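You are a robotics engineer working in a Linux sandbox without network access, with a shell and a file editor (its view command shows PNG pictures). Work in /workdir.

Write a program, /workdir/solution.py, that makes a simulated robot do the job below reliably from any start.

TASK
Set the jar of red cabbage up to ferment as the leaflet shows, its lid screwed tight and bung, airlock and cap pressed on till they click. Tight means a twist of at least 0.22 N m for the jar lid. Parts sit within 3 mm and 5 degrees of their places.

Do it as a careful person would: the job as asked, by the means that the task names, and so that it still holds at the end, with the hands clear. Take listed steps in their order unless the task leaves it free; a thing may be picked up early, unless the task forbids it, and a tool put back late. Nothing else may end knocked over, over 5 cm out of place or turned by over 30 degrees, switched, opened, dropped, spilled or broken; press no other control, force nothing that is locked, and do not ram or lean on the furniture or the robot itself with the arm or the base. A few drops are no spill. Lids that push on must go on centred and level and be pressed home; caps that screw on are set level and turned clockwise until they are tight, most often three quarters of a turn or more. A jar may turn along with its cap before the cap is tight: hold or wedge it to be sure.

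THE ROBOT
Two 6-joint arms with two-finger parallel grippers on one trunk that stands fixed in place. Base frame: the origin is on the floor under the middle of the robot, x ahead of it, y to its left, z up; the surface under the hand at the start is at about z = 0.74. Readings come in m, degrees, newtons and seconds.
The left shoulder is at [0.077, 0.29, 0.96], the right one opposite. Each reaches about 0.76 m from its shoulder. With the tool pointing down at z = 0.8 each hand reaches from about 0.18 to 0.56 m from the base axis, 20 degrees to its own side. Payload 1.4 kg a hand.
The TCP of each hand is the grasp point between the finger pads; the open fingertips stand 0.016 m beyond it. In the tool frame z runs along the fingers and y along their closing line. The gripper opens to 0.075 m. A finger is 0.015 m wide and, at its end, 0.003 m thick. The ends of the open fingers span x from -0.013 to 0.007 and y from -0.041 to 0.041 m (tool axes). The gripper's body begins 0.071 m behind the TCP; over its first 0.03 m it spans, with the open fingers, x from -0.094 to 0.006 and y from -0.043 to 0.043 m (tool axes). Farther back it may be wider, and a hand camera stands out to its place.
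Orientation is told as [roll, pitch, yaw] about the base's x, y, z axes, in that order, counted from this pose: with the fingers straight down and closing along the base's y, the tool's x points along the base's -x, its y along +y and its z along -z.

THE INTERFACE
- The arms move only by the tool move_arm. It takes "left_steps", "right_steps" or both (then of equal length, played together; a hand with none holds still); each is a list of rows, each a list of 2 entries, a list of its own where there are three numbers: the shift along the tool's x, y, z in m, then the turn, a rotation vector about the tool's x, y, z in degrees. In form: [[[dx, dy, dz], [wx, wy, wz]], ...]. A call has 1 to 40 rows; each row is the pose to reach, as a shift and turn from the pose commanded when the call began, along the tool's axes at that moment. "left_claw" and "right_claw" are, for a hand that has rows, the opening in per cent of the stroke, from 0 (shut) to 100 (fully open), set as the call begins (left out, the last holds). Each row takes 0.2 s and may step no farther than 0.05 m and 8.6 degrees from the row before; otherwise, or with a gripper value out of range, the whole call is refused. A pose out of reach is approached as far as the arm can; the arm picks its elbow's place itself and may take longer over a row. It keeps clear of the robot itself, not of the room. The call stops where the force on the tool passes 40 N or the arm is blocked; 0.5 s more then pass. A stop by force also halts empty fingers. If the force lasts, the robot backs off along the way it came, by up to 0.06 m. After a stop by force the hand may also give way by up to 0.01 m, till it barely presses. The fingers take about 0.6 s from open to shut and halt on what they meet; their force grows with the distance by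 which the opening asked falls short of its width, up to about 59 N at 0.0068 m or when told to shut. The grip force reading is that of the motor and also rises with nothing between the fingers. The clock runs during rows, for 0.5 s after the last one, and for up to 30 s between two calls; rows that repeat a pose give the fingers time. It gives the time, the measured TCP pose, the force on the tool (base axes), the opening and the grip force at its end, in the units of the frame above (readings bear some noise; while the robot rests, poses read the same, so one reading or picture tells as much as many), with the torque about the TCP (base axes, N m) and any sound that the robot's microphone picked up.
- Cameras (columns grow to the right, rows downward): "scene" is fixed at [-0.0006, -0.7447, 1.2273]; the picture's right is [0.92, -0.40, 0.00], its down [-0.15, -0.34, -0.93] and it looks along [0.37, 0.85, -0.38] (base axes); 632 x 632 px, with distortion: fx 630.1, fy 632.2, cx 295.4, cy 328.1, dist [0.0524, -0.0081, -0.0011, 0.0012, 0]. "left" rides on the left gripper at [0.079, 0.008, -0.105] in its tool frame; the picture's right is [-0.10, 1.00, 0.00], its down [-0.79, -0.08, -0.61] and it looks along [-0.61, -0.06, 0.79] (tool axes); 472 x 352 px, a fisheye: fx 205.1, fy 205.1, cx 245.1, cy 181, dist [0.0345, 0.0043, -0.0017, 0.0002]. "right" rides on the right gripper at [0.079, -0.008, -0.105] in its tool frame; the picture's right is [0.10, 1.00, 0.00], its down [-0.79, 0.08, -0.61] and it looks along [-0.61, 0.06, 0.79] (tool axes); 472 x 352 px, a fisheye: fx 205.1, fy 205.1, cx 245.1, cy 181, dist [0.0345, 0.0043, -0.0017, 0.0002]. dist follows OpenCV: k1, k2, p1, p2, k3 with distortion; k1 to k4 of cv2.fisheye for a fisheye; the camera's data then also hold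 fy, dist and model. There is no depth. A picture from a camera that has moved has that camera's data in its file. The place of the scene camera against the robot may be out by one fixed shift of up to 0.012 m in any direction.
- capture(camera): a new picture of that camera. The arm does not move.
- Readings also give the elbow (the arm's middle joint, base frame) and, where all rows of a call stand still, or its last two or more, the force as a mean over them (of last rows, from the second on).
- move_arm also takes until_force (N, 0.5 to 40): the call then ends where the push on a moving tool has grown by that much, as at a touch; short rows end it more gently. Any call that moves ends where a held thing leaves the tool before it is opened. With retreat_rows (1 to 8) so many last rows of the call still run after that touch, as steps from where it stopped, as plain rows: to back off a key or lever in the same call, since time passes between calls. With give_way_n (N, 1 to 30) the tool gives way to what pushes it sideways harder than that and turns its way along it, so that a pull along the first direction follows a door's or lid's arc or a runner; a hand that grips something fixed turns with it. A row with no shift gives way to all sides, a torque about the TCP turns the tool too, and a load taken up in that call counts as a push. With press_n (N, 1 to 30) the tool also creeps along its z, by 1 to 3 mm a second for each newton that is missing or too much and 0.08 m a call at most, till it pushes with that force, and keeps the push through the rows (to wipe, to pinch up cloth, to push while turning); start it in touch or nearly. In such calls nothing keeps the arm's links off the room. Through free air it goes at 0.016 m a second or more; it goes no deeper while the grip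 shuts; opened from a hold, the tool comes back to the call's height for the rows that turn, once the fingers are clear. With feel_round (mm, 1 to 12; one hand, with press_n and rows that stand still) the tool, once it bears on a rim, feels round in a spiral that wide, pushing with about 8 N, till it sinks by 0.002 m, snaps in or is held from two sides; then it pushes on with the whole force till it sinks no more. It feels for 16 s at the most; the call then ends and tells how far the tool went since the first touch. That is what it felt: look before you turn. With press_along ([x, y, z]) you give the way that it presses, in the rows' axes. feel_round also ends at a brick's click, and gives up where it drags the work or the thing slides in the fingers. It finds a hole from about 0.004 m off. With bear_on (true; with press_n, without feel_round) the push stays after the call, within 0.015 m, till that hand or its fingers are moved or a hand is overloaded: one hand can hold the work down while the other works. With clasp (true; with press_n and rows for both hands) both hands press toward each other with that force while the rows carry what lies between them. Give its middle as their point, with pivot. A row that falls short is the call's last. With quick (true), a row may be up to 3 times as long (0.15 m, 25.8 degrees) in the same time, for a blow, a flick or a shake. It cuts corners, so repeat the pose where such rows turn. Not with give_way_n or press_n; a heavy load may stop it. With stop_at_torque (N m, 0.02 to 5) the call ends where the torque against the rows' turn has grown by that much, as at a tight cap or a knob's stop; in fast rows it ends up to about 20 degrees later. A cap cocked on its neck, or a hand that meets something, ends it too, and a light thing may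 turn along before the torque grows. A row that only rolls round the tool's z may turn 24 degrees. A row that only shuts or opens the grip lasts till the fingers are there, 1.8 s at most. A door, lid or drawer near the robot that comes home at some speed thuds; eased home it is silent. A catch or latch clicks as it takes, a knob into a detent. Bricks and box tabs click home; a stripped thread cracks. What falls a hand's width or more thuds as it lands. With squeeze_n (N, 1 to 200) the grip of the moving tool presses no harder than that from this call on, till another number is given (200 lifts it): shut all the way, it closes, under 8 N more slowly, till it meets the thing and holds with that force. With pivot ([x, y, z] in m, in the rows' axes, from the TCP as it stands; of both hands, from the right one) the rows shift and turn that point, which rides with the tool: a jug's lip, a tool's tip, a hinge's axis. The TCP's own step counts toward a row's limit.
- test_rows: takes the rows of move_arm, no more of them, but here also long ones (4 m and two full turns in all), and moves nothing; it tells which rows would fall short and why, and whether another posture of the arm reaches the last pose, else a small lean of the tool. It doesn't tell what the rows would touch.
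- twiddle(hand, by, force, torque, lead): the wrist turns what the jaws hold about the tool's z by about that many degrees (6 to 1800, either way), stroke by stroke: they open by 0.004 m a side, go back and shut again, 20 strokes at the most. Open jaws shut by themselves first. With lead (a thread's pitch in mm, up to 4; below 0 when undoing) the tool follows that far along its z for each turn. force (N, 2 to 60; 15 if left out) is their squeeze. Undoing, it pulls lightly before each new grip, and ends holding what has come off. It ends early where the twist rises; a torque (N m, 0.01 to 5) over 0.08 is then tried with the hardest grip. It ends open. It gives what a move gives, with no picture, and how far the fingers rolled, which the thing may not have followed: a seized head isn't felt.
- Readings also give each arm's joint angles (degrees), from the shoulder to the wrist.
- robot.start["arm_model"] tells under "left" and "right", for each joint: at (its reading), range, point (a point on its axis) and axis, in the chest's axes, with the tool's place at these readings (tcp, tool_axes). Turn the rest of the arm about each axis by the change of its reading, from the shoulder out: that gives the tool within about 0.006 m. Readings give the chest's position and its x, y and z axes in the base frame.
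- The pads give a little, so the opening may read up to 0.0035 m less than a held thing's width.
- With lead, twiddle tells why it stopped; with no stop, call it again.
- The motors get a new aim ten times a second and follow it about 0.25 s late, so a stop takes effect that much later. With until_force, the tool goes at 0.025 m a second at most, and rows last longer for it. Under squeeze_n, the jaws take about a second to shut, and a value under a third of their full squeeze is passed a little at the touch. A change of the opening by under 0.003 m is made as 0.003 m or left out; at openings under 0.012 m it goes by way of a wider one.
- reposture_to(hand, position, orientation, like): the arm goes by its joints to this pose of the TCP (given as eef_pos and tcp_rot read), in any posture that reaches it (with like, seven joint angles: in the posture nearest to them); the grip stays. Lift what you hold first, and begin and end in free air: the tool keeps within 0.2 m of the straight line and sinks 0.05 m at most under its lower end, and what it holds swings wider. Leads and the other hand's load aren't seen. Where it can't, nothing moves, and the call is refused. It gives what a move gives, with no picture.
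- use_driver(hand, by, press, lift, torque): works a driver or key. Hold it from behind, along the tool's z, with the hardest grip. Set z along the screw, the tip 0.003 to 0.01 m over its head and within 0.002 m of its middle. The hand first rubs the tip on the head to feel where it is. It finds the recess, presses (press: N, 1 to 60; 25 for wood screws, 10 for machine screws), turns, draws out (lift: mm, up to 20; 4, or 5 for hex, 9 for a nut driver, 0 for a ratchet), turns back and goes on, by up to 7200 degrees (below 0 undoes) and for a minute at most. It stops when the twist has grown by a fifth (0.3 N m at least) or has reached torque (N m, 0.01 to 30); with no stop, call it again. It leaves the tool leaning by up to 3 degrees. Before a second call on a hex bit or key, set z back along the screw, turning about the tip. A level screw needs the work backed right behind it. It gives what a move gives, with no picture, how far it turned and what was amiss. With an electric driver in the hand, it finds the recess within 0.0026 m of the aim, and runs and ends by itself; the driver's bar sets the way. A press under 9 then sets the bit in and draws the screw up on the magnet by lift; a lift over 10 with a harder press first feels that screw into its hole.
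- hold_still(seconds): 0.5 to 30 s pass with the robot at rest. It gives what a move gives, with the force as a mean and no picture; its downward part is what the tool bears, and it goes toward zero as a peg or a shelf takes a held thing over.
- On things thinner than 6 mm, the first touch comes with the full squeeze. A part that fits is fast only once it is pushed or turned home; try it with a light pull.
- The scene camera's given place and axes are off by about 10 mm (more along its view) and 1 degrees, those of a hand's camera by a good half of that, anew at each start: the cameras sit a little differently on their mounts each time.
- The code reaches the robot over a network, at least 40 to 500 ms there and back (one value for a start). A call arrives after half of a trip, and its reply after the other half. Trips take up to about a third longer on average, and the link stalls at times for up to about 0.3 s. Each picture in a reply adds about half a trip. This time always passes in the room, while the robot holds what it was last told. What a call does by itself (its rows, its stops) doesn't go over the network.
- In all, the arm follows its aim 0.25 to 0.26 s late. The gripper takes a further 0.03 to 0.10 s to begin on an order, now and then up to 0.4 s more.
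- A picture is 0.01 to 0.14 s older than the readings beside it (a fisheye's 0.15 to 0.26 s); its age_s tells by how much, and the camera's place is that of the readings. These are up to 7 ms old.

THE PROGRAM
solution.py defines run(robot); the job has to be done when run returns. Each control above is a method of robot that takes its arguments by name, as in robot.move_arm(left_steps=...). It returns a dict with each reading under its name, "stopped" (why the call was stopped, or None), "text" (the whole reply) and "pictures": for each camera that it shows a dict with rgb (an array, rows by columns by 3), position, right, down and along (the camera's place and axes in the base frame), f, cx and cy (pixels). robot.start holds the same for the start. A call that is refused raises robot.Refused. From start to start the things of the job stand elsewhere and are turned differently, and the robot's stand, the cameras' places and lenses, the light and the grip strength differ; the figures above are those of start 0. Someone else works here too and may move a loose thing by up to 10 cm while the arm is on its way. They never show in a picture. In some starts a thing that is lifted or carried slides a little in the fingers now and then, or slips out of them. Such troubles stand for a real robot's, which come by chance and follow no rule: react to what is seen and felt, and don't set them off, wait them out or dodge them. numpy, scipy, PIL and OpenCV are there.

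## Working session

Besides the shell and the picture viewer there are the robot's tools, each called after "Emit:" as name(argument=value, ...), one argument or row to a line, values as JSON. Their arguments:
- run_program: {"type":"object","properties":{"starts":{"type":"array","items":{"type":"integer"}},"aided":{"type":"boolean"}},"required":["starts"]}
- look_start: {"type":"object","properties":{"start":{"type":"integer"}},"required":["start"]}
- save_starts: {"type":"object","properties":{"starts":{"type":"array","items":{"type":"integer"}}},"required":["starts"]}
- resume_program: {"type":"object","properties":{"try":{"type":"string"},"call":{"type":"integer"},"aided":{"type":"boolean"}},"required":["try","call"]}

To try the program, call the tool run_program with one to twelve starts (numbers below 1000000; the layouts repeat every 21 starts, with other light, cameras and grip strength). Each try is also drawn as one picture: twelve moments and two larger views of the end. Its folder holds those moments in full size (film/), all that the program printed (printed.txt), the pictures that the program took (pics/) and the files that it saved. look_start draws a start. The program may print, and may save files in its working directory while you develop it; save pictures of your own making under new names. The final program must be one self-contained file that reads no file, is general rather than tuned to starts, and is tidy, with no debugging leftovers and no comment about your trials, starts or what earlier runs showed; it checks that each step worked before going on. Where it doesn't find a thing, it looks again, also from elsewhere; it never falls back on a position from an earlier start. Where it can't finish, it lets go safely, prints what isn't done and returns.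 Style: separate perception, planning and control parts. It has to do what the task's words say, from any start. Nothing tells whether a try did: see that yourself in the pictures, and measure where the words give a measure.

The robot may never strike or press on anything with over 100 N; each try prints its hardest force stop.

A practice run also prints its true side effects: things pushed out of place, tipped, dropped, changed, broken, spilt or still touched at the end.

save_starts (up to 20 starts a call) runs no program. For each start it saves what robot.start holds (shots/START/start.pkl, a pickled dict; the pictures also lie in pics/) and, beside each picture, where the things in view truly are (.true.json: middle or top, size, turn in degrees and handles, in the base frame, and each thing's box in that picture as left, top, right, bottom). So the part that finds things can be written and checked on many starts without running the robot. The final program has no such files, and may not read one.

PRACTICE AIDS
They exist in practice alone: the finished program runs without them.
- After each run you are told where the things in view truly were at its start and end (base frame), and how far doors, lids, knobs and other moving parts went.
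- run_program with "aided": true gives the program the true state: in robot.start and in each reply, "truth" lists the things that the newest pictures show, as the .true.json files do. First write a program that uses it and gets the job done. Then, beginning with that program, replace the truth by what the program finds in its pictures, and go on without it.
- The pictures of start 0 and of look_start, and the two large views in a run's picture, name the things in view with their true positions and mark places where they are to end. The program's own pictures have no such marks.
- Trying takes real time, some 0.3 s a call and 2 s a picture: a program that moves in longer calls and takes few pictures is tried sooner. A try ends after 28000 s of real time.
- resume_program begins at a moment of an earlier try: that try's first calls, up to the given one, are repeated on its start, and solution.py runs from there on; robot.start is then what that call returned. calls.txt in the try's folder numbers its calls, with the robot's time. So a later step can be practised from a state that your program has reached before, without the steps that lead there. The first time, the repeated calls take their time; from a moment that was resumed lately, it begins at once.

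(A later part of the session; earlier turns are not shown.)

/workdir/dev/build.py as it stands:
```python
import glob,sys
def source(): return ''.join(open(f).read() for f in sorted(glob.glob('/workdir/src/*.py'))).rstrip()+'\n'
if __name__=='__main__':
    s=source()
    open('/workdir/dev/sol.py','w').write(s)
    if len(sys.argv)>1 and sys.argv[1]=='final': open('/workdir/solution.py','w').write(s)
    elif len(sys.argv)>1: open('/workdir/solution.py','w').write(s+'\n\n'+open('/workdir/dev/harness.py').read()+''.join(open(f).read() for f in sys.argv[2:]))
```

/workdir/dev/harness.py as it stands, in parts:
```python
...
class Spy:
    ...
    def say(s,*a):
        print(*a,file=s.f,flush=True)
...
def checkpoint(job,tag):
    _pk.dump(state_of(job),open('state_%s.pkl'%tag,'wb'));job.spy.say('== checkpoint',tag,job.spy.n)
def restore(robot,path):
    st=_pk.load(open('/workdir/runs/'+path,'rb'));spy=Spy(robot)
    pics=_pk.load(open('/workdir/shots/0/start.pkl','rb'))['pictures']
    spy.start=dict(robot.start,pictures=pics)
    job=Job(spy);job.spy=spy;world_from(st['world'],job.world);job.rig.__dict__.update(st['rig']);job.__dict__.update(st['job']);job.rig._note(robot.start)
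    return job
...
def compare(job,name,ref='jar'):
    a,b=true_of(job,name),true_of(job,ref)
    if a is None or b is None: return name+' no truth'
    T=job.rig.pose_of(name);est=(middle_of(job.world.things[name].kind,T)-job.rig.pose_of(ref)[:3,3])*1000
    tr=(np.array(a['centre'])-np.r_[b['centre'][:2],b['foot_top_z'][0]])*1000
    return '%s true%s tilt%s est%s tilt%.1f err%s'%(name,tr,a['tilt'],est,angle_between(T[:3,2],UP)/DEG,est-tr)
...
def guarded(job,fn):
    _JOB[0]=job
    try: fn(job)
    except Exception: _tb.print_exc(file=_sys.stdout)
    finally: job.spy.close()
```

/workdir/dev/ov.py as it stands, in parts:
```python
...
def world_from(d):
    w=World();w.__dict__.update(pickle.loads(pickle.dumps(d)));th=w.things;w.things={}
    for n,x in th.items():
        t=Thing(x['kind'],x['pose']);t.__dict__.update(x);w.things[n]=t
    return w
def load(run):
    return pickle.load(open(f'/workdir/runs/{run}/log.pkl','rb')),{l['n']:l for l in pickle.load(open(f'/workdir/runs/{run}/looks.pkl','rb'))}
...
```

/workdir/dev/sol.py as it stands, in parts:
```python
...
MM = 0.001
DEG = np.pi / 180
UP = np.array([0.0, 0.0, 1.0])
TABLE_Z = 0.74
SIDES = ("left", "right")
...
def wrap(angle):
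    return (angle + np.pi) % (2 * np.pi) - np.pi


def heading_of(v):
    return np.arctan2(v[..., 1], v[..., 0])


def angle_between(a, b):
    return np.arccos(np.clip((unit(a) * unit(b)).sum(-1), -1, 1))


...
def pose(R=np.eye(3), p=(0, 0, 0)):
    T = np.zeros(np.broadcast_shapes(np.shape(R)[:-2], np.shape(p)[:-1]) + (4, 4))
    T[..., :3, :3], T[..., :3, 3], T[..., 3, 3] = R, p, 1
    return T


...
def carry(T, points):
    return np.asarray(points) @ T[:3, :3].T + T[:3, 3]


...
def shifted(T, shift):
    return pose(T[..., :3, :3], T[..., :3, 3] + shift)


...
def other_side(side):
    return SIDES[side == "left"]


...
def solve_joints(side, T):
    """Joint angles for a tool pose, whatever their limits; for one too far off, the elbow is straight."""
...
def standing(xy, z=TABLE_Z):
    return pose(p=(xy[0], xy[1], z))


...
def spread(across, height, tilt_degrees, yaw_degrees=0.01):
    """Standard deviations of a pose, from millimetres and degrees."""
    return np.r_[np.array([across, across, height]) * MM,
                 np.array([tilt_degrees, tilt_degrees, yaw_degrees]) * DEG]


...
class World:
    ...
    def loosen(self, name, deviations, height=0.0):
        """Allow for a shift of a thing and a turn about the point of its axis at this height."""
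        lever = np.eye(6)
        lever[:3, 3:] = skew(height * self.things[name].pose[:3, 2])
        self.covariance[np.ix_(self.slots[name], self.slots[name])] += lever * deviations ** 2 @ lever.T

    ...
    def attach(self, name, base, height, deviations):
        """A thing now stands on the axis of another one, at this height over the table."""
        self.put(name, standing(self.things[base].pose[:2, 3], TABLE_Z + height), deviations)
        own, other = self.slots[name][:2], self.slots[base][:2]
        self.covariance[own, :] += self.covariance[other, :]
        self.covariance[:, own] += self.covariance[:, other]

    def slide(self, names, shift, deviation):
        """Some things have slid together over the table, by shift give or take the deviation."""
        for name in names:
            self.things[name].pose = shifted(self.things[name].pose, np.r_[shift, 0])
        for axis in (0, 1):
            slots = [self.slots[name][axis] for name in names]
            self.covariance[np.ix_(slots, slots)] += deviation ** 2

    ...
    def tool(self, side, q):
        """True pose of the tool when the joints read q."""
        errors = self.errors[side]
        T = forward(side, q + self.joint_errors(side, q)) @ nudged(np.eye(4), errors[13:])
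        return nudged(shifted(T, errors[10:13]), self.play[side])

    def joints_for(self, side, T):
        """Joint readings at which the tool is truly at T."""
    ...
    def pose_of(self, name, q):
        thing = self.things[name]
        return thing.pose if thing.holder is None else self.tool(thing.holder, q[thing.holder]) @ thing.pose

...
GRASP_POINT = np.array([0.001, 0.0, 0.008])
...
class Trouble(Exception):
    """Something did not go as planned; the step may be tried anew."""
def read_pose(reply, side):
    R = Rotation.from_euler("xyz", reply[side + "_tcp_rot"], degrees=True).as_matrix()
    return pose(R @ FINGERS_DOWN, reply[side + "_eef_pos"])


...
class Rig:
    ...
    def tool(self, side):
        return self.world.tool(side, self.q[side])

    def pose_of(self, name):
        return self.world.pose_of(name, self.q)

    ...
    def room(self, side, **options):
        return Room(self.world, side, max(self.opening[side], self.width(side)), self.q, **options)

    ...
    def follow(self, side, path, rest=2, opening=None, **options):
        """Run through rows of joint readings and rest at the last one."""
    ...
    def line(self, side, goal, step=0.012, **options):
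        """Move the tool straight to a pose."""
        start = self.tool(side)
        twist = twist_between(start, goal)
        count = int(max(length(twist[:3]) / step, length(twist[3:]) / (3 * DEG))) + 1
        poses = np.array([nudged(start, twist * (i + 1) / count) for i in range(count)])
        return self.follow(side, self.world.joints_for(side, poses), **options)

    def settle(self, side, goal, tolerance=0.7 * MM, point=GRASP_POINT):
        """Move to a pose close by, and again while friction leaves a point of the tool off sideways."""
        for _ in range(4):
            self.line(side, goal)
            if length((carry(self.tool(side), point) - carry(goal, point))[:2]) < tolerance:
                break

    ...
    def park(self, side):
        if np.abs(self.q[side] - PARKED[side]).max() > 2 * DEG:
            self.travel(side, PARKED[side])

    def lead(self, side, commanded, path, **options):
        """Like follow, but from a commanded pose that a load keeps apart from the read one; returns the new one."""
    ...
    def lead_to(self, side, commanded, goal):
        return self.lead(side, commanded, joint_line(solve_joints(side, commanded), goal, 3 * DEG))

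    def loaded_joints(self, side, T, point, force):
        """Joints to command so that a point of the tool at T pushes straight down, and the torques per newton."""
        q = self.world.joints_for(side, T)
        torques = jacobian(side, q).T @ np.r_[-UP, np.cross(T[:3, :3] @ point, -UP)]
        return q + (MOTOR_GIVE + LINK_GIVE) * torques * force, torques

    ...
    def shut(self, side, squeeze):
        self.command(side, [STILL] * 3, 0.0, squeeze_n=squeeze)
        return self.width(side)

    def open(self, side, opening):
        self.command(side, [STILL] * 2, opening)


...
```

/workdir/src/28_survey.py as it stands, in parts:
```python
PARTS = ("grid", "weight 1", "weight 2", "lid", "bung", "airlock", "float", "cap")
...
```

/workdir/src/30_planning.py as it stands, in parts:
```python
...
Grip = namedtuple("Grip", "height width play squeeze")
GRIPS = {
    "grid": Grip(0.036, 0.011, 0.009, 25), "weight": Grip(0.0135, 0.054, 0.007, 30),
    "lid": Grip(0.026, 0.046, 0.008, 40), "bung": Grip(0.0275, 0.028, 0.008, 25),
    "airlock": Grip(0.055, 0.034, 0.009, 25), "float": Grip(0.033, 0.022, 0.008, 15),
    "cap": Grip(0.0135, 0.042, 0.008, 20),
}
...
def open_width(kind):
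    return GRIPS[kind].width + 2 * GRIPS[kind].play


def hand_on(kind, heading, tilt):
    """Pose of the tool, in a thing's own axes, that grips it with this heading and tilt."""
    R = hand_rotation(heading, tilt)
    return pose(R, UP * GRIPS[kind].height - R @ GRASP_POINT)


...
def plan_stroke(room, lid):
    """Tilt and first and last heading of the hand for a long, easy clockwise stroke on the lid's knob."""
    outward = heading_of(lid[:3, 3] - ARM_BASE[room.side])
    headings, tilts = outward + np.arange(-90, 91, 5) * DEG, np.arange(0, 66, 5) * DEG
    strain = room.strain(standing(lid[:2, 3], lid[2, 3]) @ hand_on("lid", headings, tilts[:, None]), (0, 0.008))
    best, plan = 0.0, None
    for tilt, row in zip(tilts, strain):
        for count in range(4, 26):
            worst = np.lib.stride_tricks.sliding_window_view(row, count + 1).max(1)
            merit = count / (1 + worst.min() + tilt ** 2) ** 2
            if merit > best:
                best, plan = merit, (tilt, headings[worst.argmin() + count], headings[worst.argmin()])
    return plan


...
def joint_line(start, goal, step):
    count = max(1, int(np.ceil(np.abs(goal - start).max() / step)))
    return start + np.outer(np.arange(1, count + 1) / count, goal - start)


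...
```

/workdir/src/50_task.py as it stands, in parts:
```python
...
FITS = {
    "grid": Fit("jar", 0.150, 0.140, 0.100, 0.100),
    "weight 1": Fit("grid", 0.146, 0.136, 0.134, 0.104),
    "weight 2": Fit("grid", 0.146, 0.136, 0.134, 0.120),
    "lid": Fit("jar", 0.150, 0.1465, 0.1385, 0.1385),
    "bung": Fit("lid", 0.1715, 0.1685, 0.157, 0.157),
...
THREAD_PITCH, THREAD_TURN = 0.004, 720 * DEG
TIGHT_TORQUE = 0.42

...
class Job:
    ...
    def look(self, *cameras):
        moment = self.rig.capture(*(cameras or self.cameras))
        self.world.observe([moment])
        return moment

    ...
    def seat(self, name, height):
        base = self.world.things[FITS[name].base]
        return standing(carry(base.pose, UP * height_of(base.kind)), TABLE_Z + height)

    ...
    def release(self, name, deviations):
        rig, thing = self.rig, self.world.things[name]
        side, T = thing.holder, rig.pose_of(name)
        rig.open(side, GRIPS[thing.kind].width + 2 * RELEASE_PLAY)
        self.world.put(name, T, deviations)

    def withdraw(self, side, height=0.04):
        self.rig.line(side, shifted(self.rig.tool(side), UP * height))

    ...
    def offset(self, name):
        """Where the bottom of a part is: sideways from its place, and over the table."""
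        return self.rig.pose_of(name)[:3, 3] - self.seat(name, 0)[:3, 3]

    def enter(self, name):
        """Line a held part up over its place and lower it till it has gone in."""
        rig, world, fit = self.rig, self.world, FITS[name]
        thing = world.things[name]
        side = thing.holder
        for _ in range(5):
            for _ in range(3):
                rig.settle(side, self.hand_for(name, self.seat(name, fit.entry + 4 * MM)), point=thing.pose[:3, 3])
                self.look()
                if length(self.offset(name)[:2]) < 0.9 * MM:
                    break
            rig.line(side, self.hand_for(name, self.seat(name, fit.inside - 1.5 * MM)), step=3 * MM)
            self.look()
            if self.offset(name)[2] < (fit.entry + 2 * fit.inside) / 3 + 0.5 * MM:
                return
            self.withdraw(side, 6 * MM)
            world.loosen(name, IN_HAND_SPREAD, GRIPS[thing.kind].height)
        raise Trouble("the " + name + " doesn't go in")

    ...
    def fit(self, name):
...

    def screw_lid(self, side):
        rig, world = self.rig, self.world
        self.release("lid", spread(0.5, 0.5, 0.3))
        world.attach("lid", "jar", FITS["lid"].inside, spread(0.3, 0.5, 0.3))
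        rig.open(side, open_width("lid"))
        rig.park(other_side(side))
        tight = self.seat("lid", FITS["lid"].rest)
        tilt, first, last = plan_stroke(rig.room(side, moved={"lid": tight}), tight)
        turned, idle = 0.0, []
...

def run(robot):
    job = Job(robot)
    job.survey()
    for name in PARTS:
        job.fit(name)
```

```bash
cd /workdir; cat > dev/tr.py <<'E'
import sys,pickle
run,name=sys.argv[1],sys.argv[2];a,b=(int(x) for x in sys.argv[3:5]) if len(sys.argv)>3 else (0,9999)
log=pickle.load(open(f'/workdir/runs/{run}/log.pkl','rb'));last=None
for n,(nm,kw,r) in enumerate(log):
    if a<=n<=b and 'truth' in r:
        t=[(x['centre'],x['yaw'],x['tilt']) for x in r['truth'] if any(k in x['name'] for k in name.split(',')) and (name!='airlock' or x['name']==name)]
        if t and t!=last: print(n,t);last=t
E
python3 dev/tr.py 016_start0 "jar" 120 300; awk '/===== lid/{f=1} f' runs/016_start0/trace.txt | tail -24 | cut -c1-200; grep -n "twid\|press_n" runs/0{09,10,11,12}_start0/trace.txt | head -20 | cut -c1-300
```

```text
120 [([0.513, 0.074, 0.815], 56.0, 0), ([0.512, 0.074, 0.906], 126.0, 2)]
121 [([0.513, 0.074, 0.815], 56.0, 0), ([0.512, 0.075, 0.909], 126.0, 1)]
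122 [([0.513, 0.074, 0.815], 56.0, 0), ([0.513, 0.075, 0.91], 126.0, 1)]
125 [([0.513, 0.074, 0.815], 56.0, 0), ([0.512, 0.074, 0.91], 126.0, 1)]
128 [([0.512, 0.074, 0.815], 56.0, 0), ([0.512, 0.074, 0.904], 127.0, 1)]
131 [([0.512, 0.074, 0.815], 56.0, 0), ([0.512, 0.074, 0.907], 127.0, 1)]
132 [([0.512, 0.074, 0.815], 56.0, 0), ([0.511, 0.074, 0.909], 127.0, 1)]
135 [([0.512, 0.074, 0.815], 56.0, 0), ([0.512, 0.074, 0.903], 129.0, 0)]
142 [([0.512, 0.074, 0.815], 56.0, 0), ([0.512, 0.074, 0.903], 131.0, 0)]
149 [([0.512, 0.074, 0.815], 56.0, 0), ([0.512, 0.074, 0.903], 102.0, 0)]
150 [([0.512, 0.074, 0.815], 56.0, 0), ([0.512, 0.074, 0.902], 72.0, 0)]
151 [([0.512, 0.074, 0.815], 56.0, 0), ([0.512, 0.074, 0.902], 42.0, 0)]
152 [([0.512, 0.074, 0.815], 56.0, 0), ([0.512, 0.074, 0.902], 12.0, 0)]
156 [([0.512, 0.074, 0.815], 56.0, 0), ([0.512, 0.074, 0.903], 108.0, 0)]
158 [([0.512, 0.074, 0.815], 56.0, 0), ([0.512, 0.074, 0.903], 110.0, 0)]
160 [([0.512, 0.074, 0.815], 56.0, 0), ([0.512, 0.074, 0.903], 111.0, 0)]
163 [([0.512, 0.074, 0.815], 56.0, 0), ([0.512, 0.074, 0.902], 81.0, 0)]
164 [([0.512, 0.074, 0.815], 56.0, 0), ([0.512, 0.074, 0.902], 51.0, 0)]
165 [([0.512, 0.074, 0.815], 56.0, 0), ([0.512, 0.074, 0.902], 21.0, 0)]
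166 [([0.512, 0.074, 0.815], 56.0, 0), ([0.512, 0.074, 0.901], -8.0, 0)]
167 [([0.512, 0.074, 0.815], 56.0, 0), ([0.512, 0.074, 0.901], -9.0, 0)]
170 [([0.512, 0.074, 0.815], 56.0, 0), ([0.512, 0.074, 0.903], 103.0, 0)]
174 [([0.512, 0.074, 0.815], 56.0, 0), ([0.512, 0.074, 0.903], 104.0, 0)]
176 [([0.512, 0.074, 0.815], 56.0, 0), ([0.512, 0.074, 0.902], 75.0, 0)]
177 [([0.512, 0.074, 0.815], 56.0, 0), ([0.512, 0.074, 0.902], 45.0, 0)]
178 [([0.512, 0.074, 0.815], 56.0, 0), ([0.512, 0.074, 0.902], 16.0, 0)]
179 [([0.512, 0.074, 0.815], 56.0, 0), ([0.512, 0.074, 0.901], -14.0, 0)]
183 [([0.512, 0.074, 0.815], 56.0, 0), ([0.512, 0.074, 0.903], 105.0, 0)]
189 [([0.512, 0.074, 0.815], 56.0, 0), ([0.512, 0.074, 0.902], 77.0, 0)]
190 [([0.512, 0.074, 0.815], 56.0, 0), ([0.512, 0.074, 0.902], 47.0, 0)]
191 [([0.512, 0.074, 0.815], 56.0, 0), ([0.512, 0.074, 0.902], 17.0, 0)]
192 [([0.512, 0.074, 0.815], 56.0, 0), ([0.512, 0.074, 0.901], -12.0, 0)]
193 [([0.512, 0.074, 0.815], 56.0, 0), ([0.512, 0.074, 0.901], -13.0, 0)]
194 [([0.512, 0.074, 0.815], 56.0, 0), ([0.512, 0.074, 0.901], -15.0, 0)]
195 [([0.512, 0.074, 0.815], 56.0, 0), ([0.512, 0.074, 0.901], -16.0, 0)]
196 [([0.512, 0.074, 0.815], 56.0, 0), ([0.512, 0.074, 0.902], 59.0, 0)]
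198 [([0.512, 0.074, 0.815], 56.0, 0), ([0.512, 0.074, 0.902], 86.0, 0)]
199 [([0.512, 0.074, 0.815], 56.0, 0), ([0.512, 0.074, 0.903], 99.0, 0)]
201 [([0.512, 0.074, 0.815], 56.0, 0), ([0.512, 0.074, 0.903], 100.0, 0)]
203 [([0.512, 0.074, 0.815], 56.0, 0), ([0.512, 0.074, 0.902], 72.0, 0)]
204 [([0.512, 0.074, 0.815], 56.0, 0), ([0.512, 0.074, 0.902], 41.0, 0)]
205 [([0.512, 0.074, 0.815], 56.0, 0), ([0.512, 0.074, 0.902], 11.0, 0)]
206 [([0.512, 0.074, 0.815], 56.0, 0), ([0.512, 0.074, 0.901], -19.0, 0)]
208 [([0.511, 0.074, 0.816], 56.0, 1), ([0.51, 0.073, 0.902], -19.0, 1)]
209 [([0.512, 0.074, 0.815], 56.0, 0), ([0.512, 0.074, 0.901], -20.0, 0)]
210 [([0.512, 0.074, 0.815], 56.0, 0), ([0.512, 0.074, 0.903], 96.0, 0)]
213 [([0.512, 0.074, 0.815], 56.0, 0), ([0.512, 0.074, 0.903], 95.0, 0)]
215 [([0.512, 0.074, 0.815], 56.0, 0), ([0.512, 0.074, 0.903], 96.0, 0)]
217 [([0.512, 0.074, 0.815], 56.0, 0), ([0.512, 0.074, 0.902], 67.0, 0)]
218 [([0.512, 0.074, 0.815], 56.0, 0), ([0.512, 0.074, 0.902], 36.0, 0)]
219 [([0.512, 0.074, 0.815], 56.0, 0), ([0.512, 0.074, 0.902], 16.0, 0)]
220 [([0.512, 0.074, 0.815], 56.0, 0), ([0.512, 0.074, 0.902], 11.0, 0)]
221 [([0.512, 0.074, 0.815], 56.0, 0), ([0.512, 0.074, 0.902], 6.0, 0)]
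222 [([0.512, 0.074, 0.815], 56.0, 0), ([0.512, 0.074, 0.901], 1.0, 0)]
223 [([0.512, 0.074, 0.815], 56.0, 0), ([0.512, 0.074, 0.901], -3.0, 0)]
224 [([0.512, 0.074, 0.815], 56.0, 0), ([0.512, 0.074, 0.901], -9.0, 0)]
225 [([0.512, 0.074, 0.815], 56.0, 0), ([0.511, 0.074, 0.901], -14.0, 0)]
226 [([0.511, 0.074, 0.815], 56.0, 0), ([0.511, 0.074, 0.901], -18.0, 0)]
227 [([0.511, 0.074, 0.815], 56.0, 0), ([0.511, 0.074, 0.901], -23.0, 0)]
228 [([0.511, 0.074, 0.815], 55.0, 0), ([0.511, 0.074, 0.901], -23.0, 0)]
229 [([0.511, 0.074, 0.816], 56.0, 1), ([0.51, 0.073, 0.902], -23.0, 1)]
230 [([0.511, 0.074, 0.815], 56.0, 0), ([0.511, 0.074, 0.901], -23.0, 0)]
231 [([0.511, 0.074, 0.815], 56.0, 0), ([0.511, 0.074, 0.902], 71.0, 0)]
233 [([0.511, 0.074, 0.815], 56.0, 0), ([0.511, 0.074, 0.902], 72.0, 0)]
234 [([0.511, 0.074, 0.815], 56.0, 0), ([0.511, 0.074, 0.902], 71.0, 0)]
235 [([0.511, 0.074, 0.815], 56.0, 0), ([0.511, 0.074, 0.902], 76.0, 0)]
236 [([0.511, 0.074, 0.815], 56.0, 0), ([0.511, 0.074, 0.902], 80.0, 0)]
237 [([0.511, 0.074, 0.815], 56.0, 0), ([0.512, 0.074, 0.902], 81.0, 0)]
238 [([0.511, 0.074, 0.815], 56.0, 0), ([0.511, 0.074, 0.902], 77.0, 0)]
239 [([0.512, 0.074, 0.815], 56.0, 0), ([0.512, 0.074, 0.902], 72.0, 0)]
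240 [([0.512, 0.074, 0.815], 56.0, 0), ([0.512, 0.074, 0.902], 67.0, 0)]
241 [([0.512, 0.074, 0.815], 56.0, 0), ([0.512, 0.074, 0.902], 62.0, 0)]
242 [([0.512, 0.074, 0.815], 56.0, 0), ([0.512, 0.074, 0.902], 58.0, 0)]
243 [([0.512, 0.074, 0.815], 56.0, 0), ([0.512, 0.074, 0.902], 53.0, 0)]
244 [([0.512, 0.074, 0.815], 56.0, 0), ([0.512, 0.074, 0.902], 48.0, 0)]
245 [([0.512, 0.074, 0.815], 56.0, 0), ([0.512, 0.074, 0.902], 43.0, 0)]
246 [([0.512, 0.074, 0.815], 56.0, 0), ([0.512, 0.074, 0.902], 38.0, 0)]
247 [([0.512, 0.074, 0.815], 56.0, 0), ([0.512, 0.074, 0.902], 33.0, 0)]
248 [([0.512, 0.074, 0.815], 56.0, 0), ([0.512, 0.074, 0.902], 28.0, 0)]
249 [([0.512, 0.074, 0.815], 56.0, 0), ([0.512, 0.074, 0.902], 23.0, 0)]
250 [([0.512, 0.074, 0.815], 56.0, 0), ([0.512, 0.074, 0.902], 19.0, 0)]
251 [([0.512, 0.074, 0.815], 56.0, 0), ([0.512, 0.074, 0.902], 14.0, 0)]
252 [([0.512, 0.074, 0.815], 56.0, 0), ([0.512, 0.074, 0.902], 9.0, 0)]
253 [([0.512, 0.074, 0.815], 56.0, 0), ([0.512, 0.074, 0.901], 4.0, 0)]
254 [([0.512, 0.074, 0.815], 56.0, 0), ([0.512, 0.074, 0.901], -1.0, 0)]
255 [([0.512, 0.074, 0.815], 56.0, 0), ([0.512, 0.074, 0.901], -6.0, 0)]
256 [([0.512, 0.074, 0.815], 56.0, 0), ([0.512, 0.074, 0.901], -11.0, 0)]
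257 [([0.512, 0.074, 0.815], 56.0, 0), ([0.512, 0.074, 0.901], -16.0, 0)]
258 [([0.512, 0.074, 0.815], 56.0, 0), ([0.512, 0.074, 0.901], -21.0, 0)]
259 [([0.512, 0.074, 0.815], 56.0, 0), ([0.512, 0.074, 0.901], -26.0, 0)]
260 [([0.512, 0.074, 0.815], 56.0, 0), ([0.512, 0.074, 0.901], -30.0, 0)]
261 [([0.512, 0.074, 0.815], 56.0, 0), ([0.512, 0.074, 0.901], -34.0, 0)]
262 [([0.512, 0.074, 0.815], 56.0, 0), ([0.512, 0.074, 0.901], -36.0, 0)]
263 [([0.512, 0.074, 0.815], 56.0, 0), ([0.512, 0.074, 0.901], -35.0, 0)]
#240 t421 move l n5 d[0.6 1.  0.1]  -> p[507.2  75.3 906.4] F[-4.  -6.1 33. ] M[0.82, 0.42, 0.01] w44.5 g34  
#241 t423 move l n5 d[0.6 0.9 0.1]  -> p[506.8  75.4 906.1] F[-4.8 -4.8 34.3] M[0.56, 0.33, 0.02] w44.5 g34  
#242 t424 move l n5 d[0.6 0.8 0. ]  -> p[506.6  76.  906.2] F[-6.3 -3.6 33.4] M[0.41, 0.04, -0.01] w44.5 g34  
#243 t426 move l n5 d[0.6 0.7 0. ]  -> p[506.1  76.4 906.2] F[-5.5 -3.9 33.5] M[0.52, 0.24, -0.01] w44.5 g34  
#244 t428 move l n5 d[0.5 0.6 0. ]  -> p[506.2  76.5 906.2] F[-6.5 -2.4 33.4] M[0.26, 0.03, 0.05] w44.5 g34  
#245 t429 move l n5 d[ 0.5  0.6 -0. ]  -> p[506.   76.9 906.2] F[-8.2 -1.  30.7] M[0.19, -0.16, 0.02] w44.5 g33  
#246 t431 move l n5 d[ 0.4  0.5 -0. ]  -> p[505.9  77.2 905.9] F[-7.2 -1.2 31.7] M[0.17, -0.23, 0.04] w44.5 g33  
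#247 t433 move l n5 d[ 0.3  0.5 -0. ]  -> p[505.7  77.3 905.8] F[-8.   0.4 31.4] M[-0.01, -0.15, 0.02] w44.5 g33  
#248 t434 move l n5 d[ 0.2  0.4 -0.1]  -> p[505.6  78.  906. ] F[-6.6  0.5 32.2] M[0.11, -0.03, 0.04] w44.5 g33  
#249 t436 move l n5 d[ 0.2  0.4 -0.1]  -> p[505.6  78.4 906. ] F[-5.4  0.1 32.3] M[0.12, 0.2, 0.03] w44.3 g33  
#250 t438 move l n5 d[ 0.1  0.4 -0.1]  -> p[505.7  78.5 905.8] F[-8.   2.3 30.9] M[-0.18, -0.07, 0.05] w44.3 g33  
#251 t440 move l n5 d[-0.   0.4 -0.1]  -> p[506.1  78.9 905.8] F[-6.8  2.6 30.2] M[-0.13, -0.09, 0.05] w44.3 g33  
#252 t441 move l n5 d[-0.1  0.4 -0.1]  -> p[506.2  79.2 905.8] F[-7.1  3.1 30. ] M[-0.23, -0.15, 0.01] w44.3 g33  
#253 t443 move l n5 d[-0.2  0.5 -0.1]  -> p[506.1  79.  905.7] F[-6.6  2.9 29.9] M[-0.2, -0.23, 0.06] w44.3 g33  
#254 t445 move l n5 d[-0.3  0.5 -0.1]  -> p[506.2  79.4 905.8] F[-5.1  2.1 29.4] M[-0.11, 0.23, 0.06] w44.3 g33  
#255 t446 move l n5 d[-0.3  0.6 -0.1]  -> p[506.1  79.6 905.9] F[-4.3  2.  29.6] M[-0.05, 0.27, 0.04] w44.3 g32  
#256 t448 move l n5 d[-0.4  0.7 -0.2]  -> p[506.   79.1 906. ] F[-2.7  1.9 29.6] M[-0.07, 0.53, 0.05] w44.3 g33  
#257 t450 move l n5 d[-0.4  0.8 -0.2]  -> p[506.3  79.5 905.8] F[-2.7  1.7 29.6] M[0.03, 0.48, 0.04] w44.3 g33  
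#258 t451 move l n5 d[-0.4  0.9 -0.2]  -> p[506.4  79.1 905.9] F[-3.4  3.2 28.2] M[-0.32, 0.21, 0.05] w44.3 g32  
#259 t453 move l n5 d[-0.4  0.9 -0.2]  -> p[506.9  79.4 905.6] F[-3.5  3.  27.6] M[-0.3, 0.07, 0.04] w44.3 g33  
#260 t455 move l n5 d[-0.4  1.  -0.2]  -> p[507.1  79.7 905.5] F[-0.2  2.  28.9] M[-0.03, 0.82, 0.04] w44.3 g32  
#261 t456 move l n5 d[-0.4  1.1 -0.2]  -> p[507.4  79.7 905.6] F[ 1.5  1.8 28.1] M[-0.02, 1.13, 0.02] w44.3 g33  
#262 t458 move l n3 d[-12.1   5.9  -7.1]  -> p[509.1  78.7 912.2] F[-1.7  4.1 24.1] M[-0.25, 0.4, 0.08] w44.3 g32  
#263 t459 move l n2 d[0. 0. 0.] {'left_claw': 82.67} -> p[515.4  79.1 912.5] F[ 0.8  3.4 24. ] M[-0.04, 0.76, -0.08] w61.9 g0  
runs/010_start0/trace.txt:1:#1 t353 move l n4 d[-0.   0.4  0. ] {'press_n': 15, 'press_along': [0.5, -0.0, 0.87]} -> p[511.7  70.6 909.8] F[-3.8  0.3 15.6] M[-0.06, 0.15, 0.17] w43.9 g35  
runs/010_start0/trace.txt:4:#3 t355 move l n4 d[-0.1  0.2  0.1] {'press_n': 15, 'press_along': [0.51, -0.0, 0.86]} -> p[511.4  70.8 909.8] F[-5.7  2.  14.4] M[-0.25, 0.02, 0.19] w43.9 g35  
runs/010_start0/trace.txt:7:#5 t356 move l n4 d[-0.1  0.2  0.1] {'press_n': 15, 'press_along': [0.52, -0.0, 0.86]} -> p[511.3  71.5 909.8] F[-5.3  1.6 16.8] M[-0.16, 0.17, 0.25] w43.9 g35  
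runs/010_start0/trace.txt:10:#7 t358 move l n4 d[-0.2  0.2  0.1] {'press_n': 15, 'press_along': [0.52, 0.0, 0.85]} -> p[513.7  71.7 909.8] F[-6.4  4.  14.6] M[-0.44, -0.05, 0.15] w43.9 g35  
runs/010_start0/trace.txt:13:#9 t360 move l n4 d[-0.2 -0.1  0.1] {'press_n': 15, 'press_along': [0.52, 0.0, 0.85]} -> p[516.   72.  909.7] F[-4.8  4.5 14.4] M[-0.34, 0.12, 0.25] w43.9 g36  
runs/010_start0/trace.txt:16:#11 t362 move l n4 d[-0.4 -0.4  0.2] {'press_n': 15, 'press_along': [0.53, 0.0, 0.85]} -> p[521.9  71.4 909.3] F[-2.   4.8 15.3] M[-0.34, 0.42, 0.26] w43.9 g35  
runs/010_start0/trace.txt:19:#13 t364 move l n4 d[-0.6 -1.2  0.4] {'press_n': 15, 'press_along': [0.55, -0.0, 0.83]} -> p[526.1  67.6 909.6] F[-0.3  5.5 14.2] M[-0.45, 0.62, 0.06] w43.9 g35  
runs/010_start0/trace.txt:22:#15 t365 move l n4 d[-0.6 -1.9  0.4] {'press_n': 15, 'press_along': [0.57, -0.01, 0.82]} -> p[530.2  63.  909.4] F[ 1.7  4.4 13.3] M[-0.3, 0.67, 0.0] w43.9 g35  
runs/010_start0/trace.txt:25:#17 t367 move l n4 d[-0.7 -2.7  0.5] {'press_n': 15, 'press_along': [0.59, -0.01, 0.8]} -> p[532.6  57.2 909.5] F[ 2.4  3.8 14.2] M[-0.2, 0.73, -0.04] w43.9 g35  
runs/010_start0/trace.txt:28:#19 t369 move l n4 d[-0.7 -3.4  0.5] {'press_n': 15, 'press_along': [0.61, -0.01, 0.79]} -> p[533.2  51.7 909.3] F[ 2.3  2.9 13.8] M[-0.08, 0.7, 0.03] w43.9 g35  
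runs/010_start0/trace.txt:31:#21 t371 move l n4 d[-0.8 -3.9  0.6] {'press_n': 15, 'press_along': [0.63, -0.01, 0.78]} -> p[532.7  46.  909.2] F[ 2.8  1.6 13.8] M[0.03, 0.6, 0.07] w43.9 g36  
```

```bash
cd /workdir; cat > /tmp/a.py <<'E'
import sys
sys.path.insert(0,'/workdir/dev')
from ov import *
log,looks=load('016_start0')
l=None
for n in range(135,172):
    if n in looks: l=looks[n]
    if l is None: continue
    r=log[n][2]
    if 'left_eef_pos' not in r: continue
    w=world_from(l['after']);q=solve_joints('left',read_pose(r,'left'));T=w.tool('left',q);o=r['left_grip_width']/2
    tips=carry(T,[[.007,o,.016],[.007,-o,.016]]);g=carry(T,GRASP_POINT)
    lid=w.pose_of('lid',{'left':q})
    print(n,'tilt %.0f'%(angle_between(T[:3,2],-UP)/DEG),'tips z',(tips[:,2]-.74)*1000,'grasp',(g-[*lid[:2,3],.74])*1000,'lid',(lid[2,3]-.74)*1000,r['left_force'],(q/DEG).round(),r['text'][-100:] if 'far' in r['text'] else '')
E
python3 /tmp/a.py; python3 dev/ov.py 016_start0 3 120,40,360,260 2 143 157
```

```text
138 tilt 29 tips z [163.62 163.62] grasp [  1.86  -0.98 173.52] lid 148.29665948109627 [-0.6, 0.3, 0.3] [-26.  36.  73.  41.  -2.  -0.] 
139 tilt 29 tips z [163.52 163.52] grasp [  1.86  -0.98 173.42] lid 148.19485486744065 [-0.6, 0.4, -0.6] [-26.  36.  73.  41.  -2.  -0.] 
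140 tilt 29 tips z [163.52 163.52] grasp [  1.86  -0.98 173.42] lid 148.19485486744065 [0.0, 0.0, 0.0] [-26.  36.  73.  41.  -2.  -0.] 
141 tilt 26 tips z [163.68 162.81] grasp [  2.8   -1.95 173.06] lid 147.9778217621257 [-2.2, 0.5, 2.5] [-27.  39.  67.  47.  -1.  -0.] 
142 tilt 22 tips z [163.17 161.44] grasp [  4.58   2.08 171.98] lid 147.17026527284162 [-5.1, 1.0, 5.0] [-30.  49.  48.  72.  20.  62.] 
144 tilt 26 tips z [162.44 162.37] grasp [  2.     1.6  172.21] lid 146.21902610235182 [-1.4, -1.2, 4.5] [-29.  50.  46.  71.  23.  64.] 
145 tilt 26 tips z [162.54 162.47] grasp [  1.91   1.4  172.31] lid 146.21902610235182 [-0.6, -0.7, 4.6] [-29.  50.  46.  71.  23.  64.] 
146 tilt 26 tips z [162.85 163.27] grasp [  3.36   0.36 172.87] lid 146.21902610235182 [2.1, -2.6, 3.7] [-29.  50.  46.  70.  22.  63.] 
147 tilt 26 tips z [162.51 162.83] grasp [  2.59  -0.82 172.48] lid 146.21902610235182 [1.2, -1.5, 4.8] [-30.  50.  47.  70.  22.  63.] 
148 tilt 26 tips z [162.4  162.42] grasp [  1.78   1.19 172.22] lid 146.21902610235182 [0.4, 0.3, 3.9] [-29.  50.  47.  70.  23.  63.] 
149 tilt 25 tips z [161.85 161.98] grasp [  1.69  -1.03 171.7 ] lid 146.21902610235182 [-2.1, 1.1, 3.4] [-28.  42.  61.  54.  13.  33.] 
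150 tilt 25 tips z [161.59 161.83] grasp [  1.86  -1.8  171.51] lid 146.21902610235182 [0.6, -0.6, 5.3] [-26.  40.  66.  48.  -0.   3.] 
151 tilt 26 tips z [161.29 161.47] grasp [  1.21  -2.59 171.19] lid 146.21902610235182 [-1.7, 0.4, 2.5] [-24.  42.  62.  53. -14. -26.] 
152 tilt 25 tips z [160.3  160.62] grasp [ -0.28  -2.39 170.26] lid 146.21902610235182 [-3.8, 0.0, 2.6] [-23.  51.  46.  71. -23. -58.] 
153 tilt 26 tips z [161.04 161.28] grasp [ -0.56  -3.69 170.96] lid 146.21902610235182 [-3.3, 0.8, -0.5] [-23.  50.  46.  71. -23. -58.] 
154 tilt 26 tips z [161.09 161.43] grasp [ -0.66  -3.5  171.07] lid 146.21902610235182 [0.1, 0.2, 1.2] [-23.  50.  46.  71. -23. -58.] 
155 tilt 26 tips z [161.2  161.35] grasp [ -0.03  -1.81 171.08] lid 146.21902610235182 [0.5, -1.2, 2.6] [-23.  50.  47.  70. -23. -58.] 
156 tilt 25 tips z [162.31 161.73] grasp [ -2.66   1.1  171.79] lid 146.21902610235182 [-4.1, 1.0, 3.3] [-29.  50.  47.  71.  22.  63.] 
158 tilt 25 tips z [162.17 161.67] grasp [ -1.53   1.38 171.71] lid 146.35079446834632 [-3.5, 1.1, 2.6] [-30.  50.  47.  71.  22.  63.] 
159 tilt 25 tips z [162.01 161.61] grasp [ -1.14   1.66 171.6 ] lid 146.35079446834632 [-2.4, -0.4, 5.4] [-29.  50.  47.  71.  22.  63.] 
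160 tilt 25 tips z [162.09 161.69] grasp [  0.04   1.76 171.68] lid 146.35079446834632 [-4.0, 1.4, 3.2] [-29.  50.  46.  71.  22.  63.] 
161 tilt 25 tips z [161.8  161.58] grasp [ -0.39   0.86 171.48] lid 146.35079446834632 [-0.2, -0.3, 6.6] [-30.  50.  47.  70.  22.  63.] 
162 tilt 26 tips z [161.65 161.82] grasp [  1.9    1.23 171.55] lid 146.35079446834632 [-3.8, 2.0, 3.5] [-29.  49.  48.  69.  23.  63.] 
163 tilt 25 tips z [160.7  160.73] grasp [  1.29  -0.46 170.52] lid 146.35079446834632 [-2.2, 1.1, 9.7] [-28.  42.  62.  53.  13.  33.] 
164 tilt 26 tips z [160.62 160.75] grasp [  1.61  -1.13 170.49] lid 146.35079446834632 [0.1, 0.2, 11.2] [-26.  39.  67.  47.  -0.   4.] 
165 tilt 25 tips z [159.67 159.84] grasp [  1.1   -2.19 169.55] lid 146.35079446834632 [-5.1, 1.8, 9.2] [-25.  42.  62.  53. -13. -26.] 
166 tilt 26 tips z [159.49 159.64] grasp [  0.27  -1.66 169.37] lid 146.35079446834632 [-1.0, 0.0, 6.7] [-23.  49.  48.  69. -23. -57.] 
167 tilt 26 tips z [160.08 160.23] grasp [ -0.14  -3.06 169.96] lid 146.35079446834632 [-1.5, 0.3, 4.9] [-23.  50.  48.  69. -23. -57.] 
168 tilt 26 tips z [161.19 161.1 ] grasp [  0.71  -3.5  170.96] lid 146.35079446834632 [1.5, 0.0, 2.7] [-23.  49.  48.  69. -23. -57.] 
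169 tilt 26 tips z [159.73 159.75] grasp [  1.57  -2.09 169.55] lid 146.35079446834632 [1.3, -0.6, 8.2] [-23.  50.  48.  69. -23. -57.] 
170 tilt 26 tips z [161.33 160.91] grasp [ -0.99   1.19 170.92] lid 146.35079446834632 [-3.9, 1.5, 5.9] [-30.  49.  49.  69.  22.  62.] 
```

View /workdir/pics/m.png

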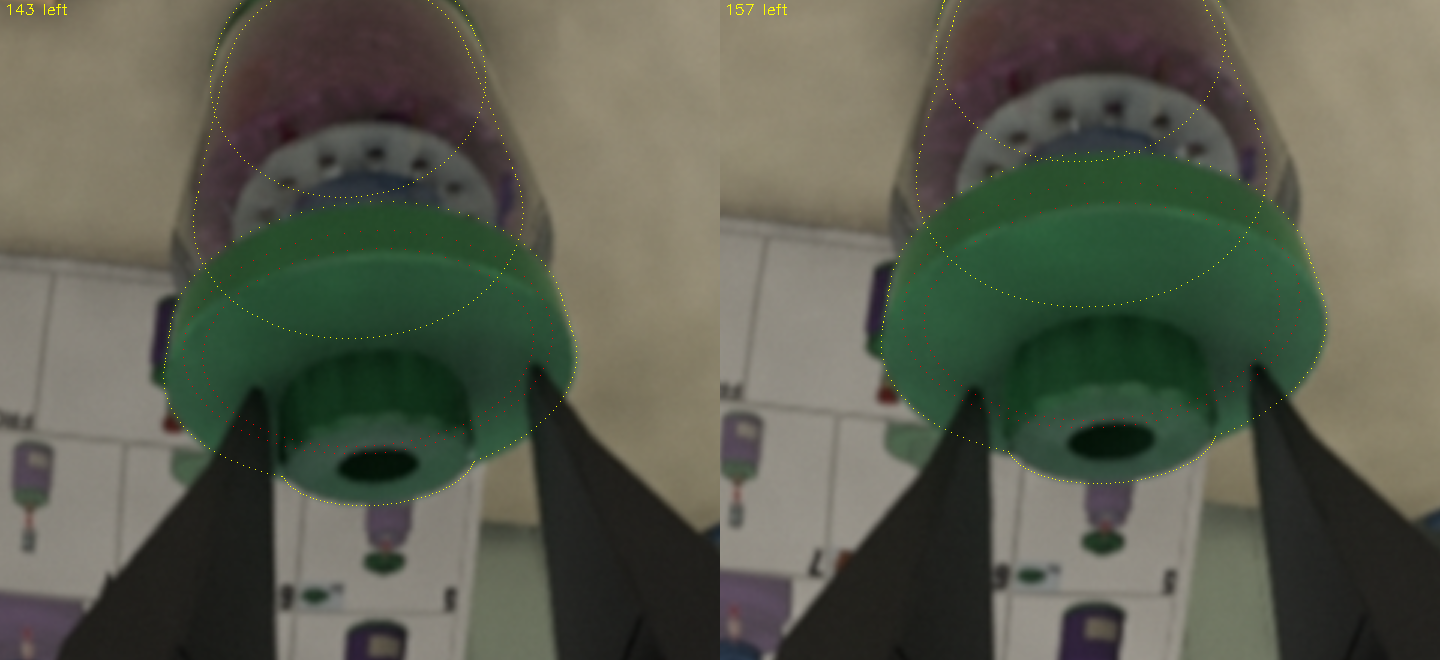

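```bash
cd /workdir; python3 - <<'E'
p='src/50_task.py';s=open(p).read()
a=s.index('    def screw_lid(self, side):');b=s.index('def run(robot):')
s=s[:a]+'''    def lid_height(self):
        return self.world.things["lid"].pose[2, 3] - TABLE_Z

    def on_knob(self, heading, tilt, rise=0.0):
        lid = self.world.things["lid"].pose
        return standing(lid[:2, 3], lid[2, 3] + rise) @ hand_on("lid", heading, tilt)

    def regrip_lid(self, side, heading, tilt):
        """Swing the open fingers back over the lid to a heading, and grip its knob there."""
        rig, world = self.rig, self.world
        self.withdraw(side, LID_LIFT)
        back = wrap(heading_of(rig.tool(side)[:3, 1]) - np.pi / 2 - heading + 1.5) - 1.5
        headings = heading + back * np.linspace(1, 0, int(abs(back) / (6 * DEG)) + 2)
        rig.line(side, self.on_knob(headings[0], tilt, LID_LIFT), rest=0)
        rig.follow(side, world.joints_for(side, self.on_knob(headings, tilt, LID_LIFT)))
        world.slide(self.stack + ["lid"], (0, 0), 2 * MM)
        world.loosen("lid", spread(0.1, 1.5, 0.1))
        self.look(side)
        rig.settle(side, self.on_knob(heading, tilt), 1.2 * MM)
        rig.shut(side, GRIPS["lid"].squeeze)

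    def turn_lid(self, side, first, last, tilt, torques):
        """One clockwise stroke, which adds its readings to torques. Returns whether the lid is tight.

        Once the twist rises, the hand bears down on the jar so that this doesn't turn along.
        """
        rig = self.rig
        commanded, heading, tight = rig.read[side], first, False

        def hand(heading):
            return self.on_knob(heading, tilt, THREAD_PITCH * (heading - first) / (2 * np.pi))

        while heading > last + 1 * DEG and not tight:
            closing = len(torques) > 3 and torques[-1] - np.median(torques) > CLOSING_TORQUE
            sweep = min(heading - last, (4 if closing else 15) * DEG)
            path = [rig.loaded_joints(side, hand(heading - a), GRASP_POINT, 12 if closing else 3)[0]
                    for a in np.linspace(0, sweep, 4)]
            commanded = rig.lead(side, commanded, list(joint_line(solve_joints(side, commanded), path[0], 3 * DEG)) + path[1:])
            heading -= sweep
            torques.append(rig.reply[side + "_ft_torque"][2])
            tight = min(torques[-2:]) - np.median(torques) > TIGHT_TORQUE
        rig.lead_to(side, commanded, self.world.joints_for(side, hand(heading + 3 * DEG * tight)))
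        rig.open(side, open_width("lid"))
        self.world.things["lid"].pose = shifted(self.world.things["lid"].pose, UP * THREAD_PITCH * (heading - first) / (2 * np.pi))
        return tight

    def screw_lid(self, side):
        rig, world = self.rig, self.world
        self.release("lid", spread(0.5, 0.5, 0.3))
        world.attach("lid", "jar", FITS["lid"].inside, spread(0.3, 0.5, 0.3))
        rig.open(side, open_width("lid"))
        rig.park(other_side(side))
        home = self.seat("lid", FITS["lid"].rest)
        tilt, first, last = plan_stroke(rig.room(side, moved={"lid": home}), home)
        torques = []
        for _ in range(int(1.4 * THREAD_TURN / (first - last)) + 2):
            self.regrip_lid(side, first, tilt)
            if self.turn_lid(side, first, last, tilt, torques):
                return
        raise Trouble("the lid doesn't get tight")


'''+s[b:]
s=s.replace('TIGHT_TORQUE = 0.42','CLOSING_TORQUE, TIGHT_TORQUE = 0.12, 0.36\nLID_LIFT = 0.008')
s=s.replace('if self.offset(name)[2] < (fit.entry + 2 * fit.inside) / 3 + 0.5 * MM:','if self.offset(name)[2] < (fit.entry + fit.inside) / 2 + 0.3 * MM:')
open(p,'w').write(s)
p='src/30_planning.py';s=open(p).read()
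s=s.replace('"lid": Grip(0.026,','"lid": Grip(0.029,').replace('(0, 0.008))','(0, 0.016))')
open(p,'w').write(s)
E
cat > dev/res.py <<'E'
def steps(job):
    for name in PARTS[PARTS.index(FROM):]:
        job.spy.say('=====',name)
        job.fit(name);job.spy.say('=====',compare(job,name));print(compare(job,name));checkpoint(job,name.replace(' ',''))
    for s in SIDES: job.rig.park(s)
def run(robot): guarded(restore(robot,STATE),steps)
E
echo "FROM='lid';STATE='016_start0/state_weight2.pkl'" > /tmp/p.py; python3 dev/build.py dev /tmp/p.py dev/res.py
```

```text
(no output)
```

Emit:
resume_program(
  try="016_start0",
  call=95,
  aided=true,
)

```text
start 0: the program ran to its end; ended at 448 s after 162 calls; force stops 0; side effects: pj bung is still touched; picture: runs/017_start0/film.png
truly, at the start (base frame, m): pickling jar middle [0.513, 0.074, 0.815], turned 56.0 degrees; pressing grid middle [0.319, 0.179, 0.763], turned -15.0 degrees; pickle weight middle [0.341, 0.293, 0.748], turned 13.0 degrees; pickle weight middle [0.535, 0.238, 0.748], turned 48.0 degrees; airlock float middle [0.246, 0.07, 0.758], turned -41.0 degrees; jar lid middle [0.524, 0.382, 0.756], turned 165.0 degrees; rubber bung middle [0.426, -0.287, 0.755], turned -81.0 degrees; airlock middle [0.37, 0.044, 0.757], turned -75.0 degrees; airlock cap middle [0.349, -0.17, 0.748], turned -6.0 degrees; airlock stand middle [0.475, -0.08, 0.752], turned -90.0 degrees
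truly, at the end (base frame, m): pickling jar middle [0.512, 0.074, 0.815], turned 54.0 degrees; pressing grid middle [0.511, 0.075, 0.863], turned -16.0 degrees; pickle weight middle [0.511, 0.075, 0.852], turned -20.0 degrees; pickle weight middle [0.512, 0.076, 0.868], turned 21.0 degrees; airlock float middle [0.246, 0.07, 0.758], turned -41.0 degrees; jar lid middle [0.512, 0.074, 0.895], turned 110.0 degrees; rubber bung middle [0.426, -0.287, 0.755], turned -80.0 degrees; airlock middle [0.37, 0.044, 0.757], turned -75.0 degrees; airlock cap middle [0.349, -0.17, 0.748], turned -6.0 degrees; airlock stand middle [0.475, -0.08, 0.752], turned -90.0 degrees; cactus middle [0.781, -0.43, 0.82], turned -136.0 degrees; leaflet middle [0.746, 0.03, 0.873], turned -82.0 degrees
lid true[  0.   0. 155.] tilt0 est[  0.    0.2 155. ] tilt0.6 err[0.  0.2 0. ]
Traceback (most recent call last):
  File "solution.py", line 1757, in guarded
    try: fn(job)
         ~~^^^^^
  File "solution.py", line 1764, in steps
    job.fit(name);job.spy.say('=====',compare(job,name));print(compare(job,name));checkpoint(job,name.replace(' ',''))
    ~~~~~~~^^^^^^
  File "solution.py", line 1597, in fit
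    self.take(name)
    ~~~~~~~~~^^^^^^
  File "solution.py", line 1512, in take
    self.pick(name, plan.side, plan.hand)
    ~~~~~~~~~^^^^^^^^^^^^^^^^^^^^^^^^^^^^
  File "solution.py", line 1503, in pick
    raise Trouble("the fingers missed the " + name)
<run_path>.Trouble: the fingers missed the bung
```

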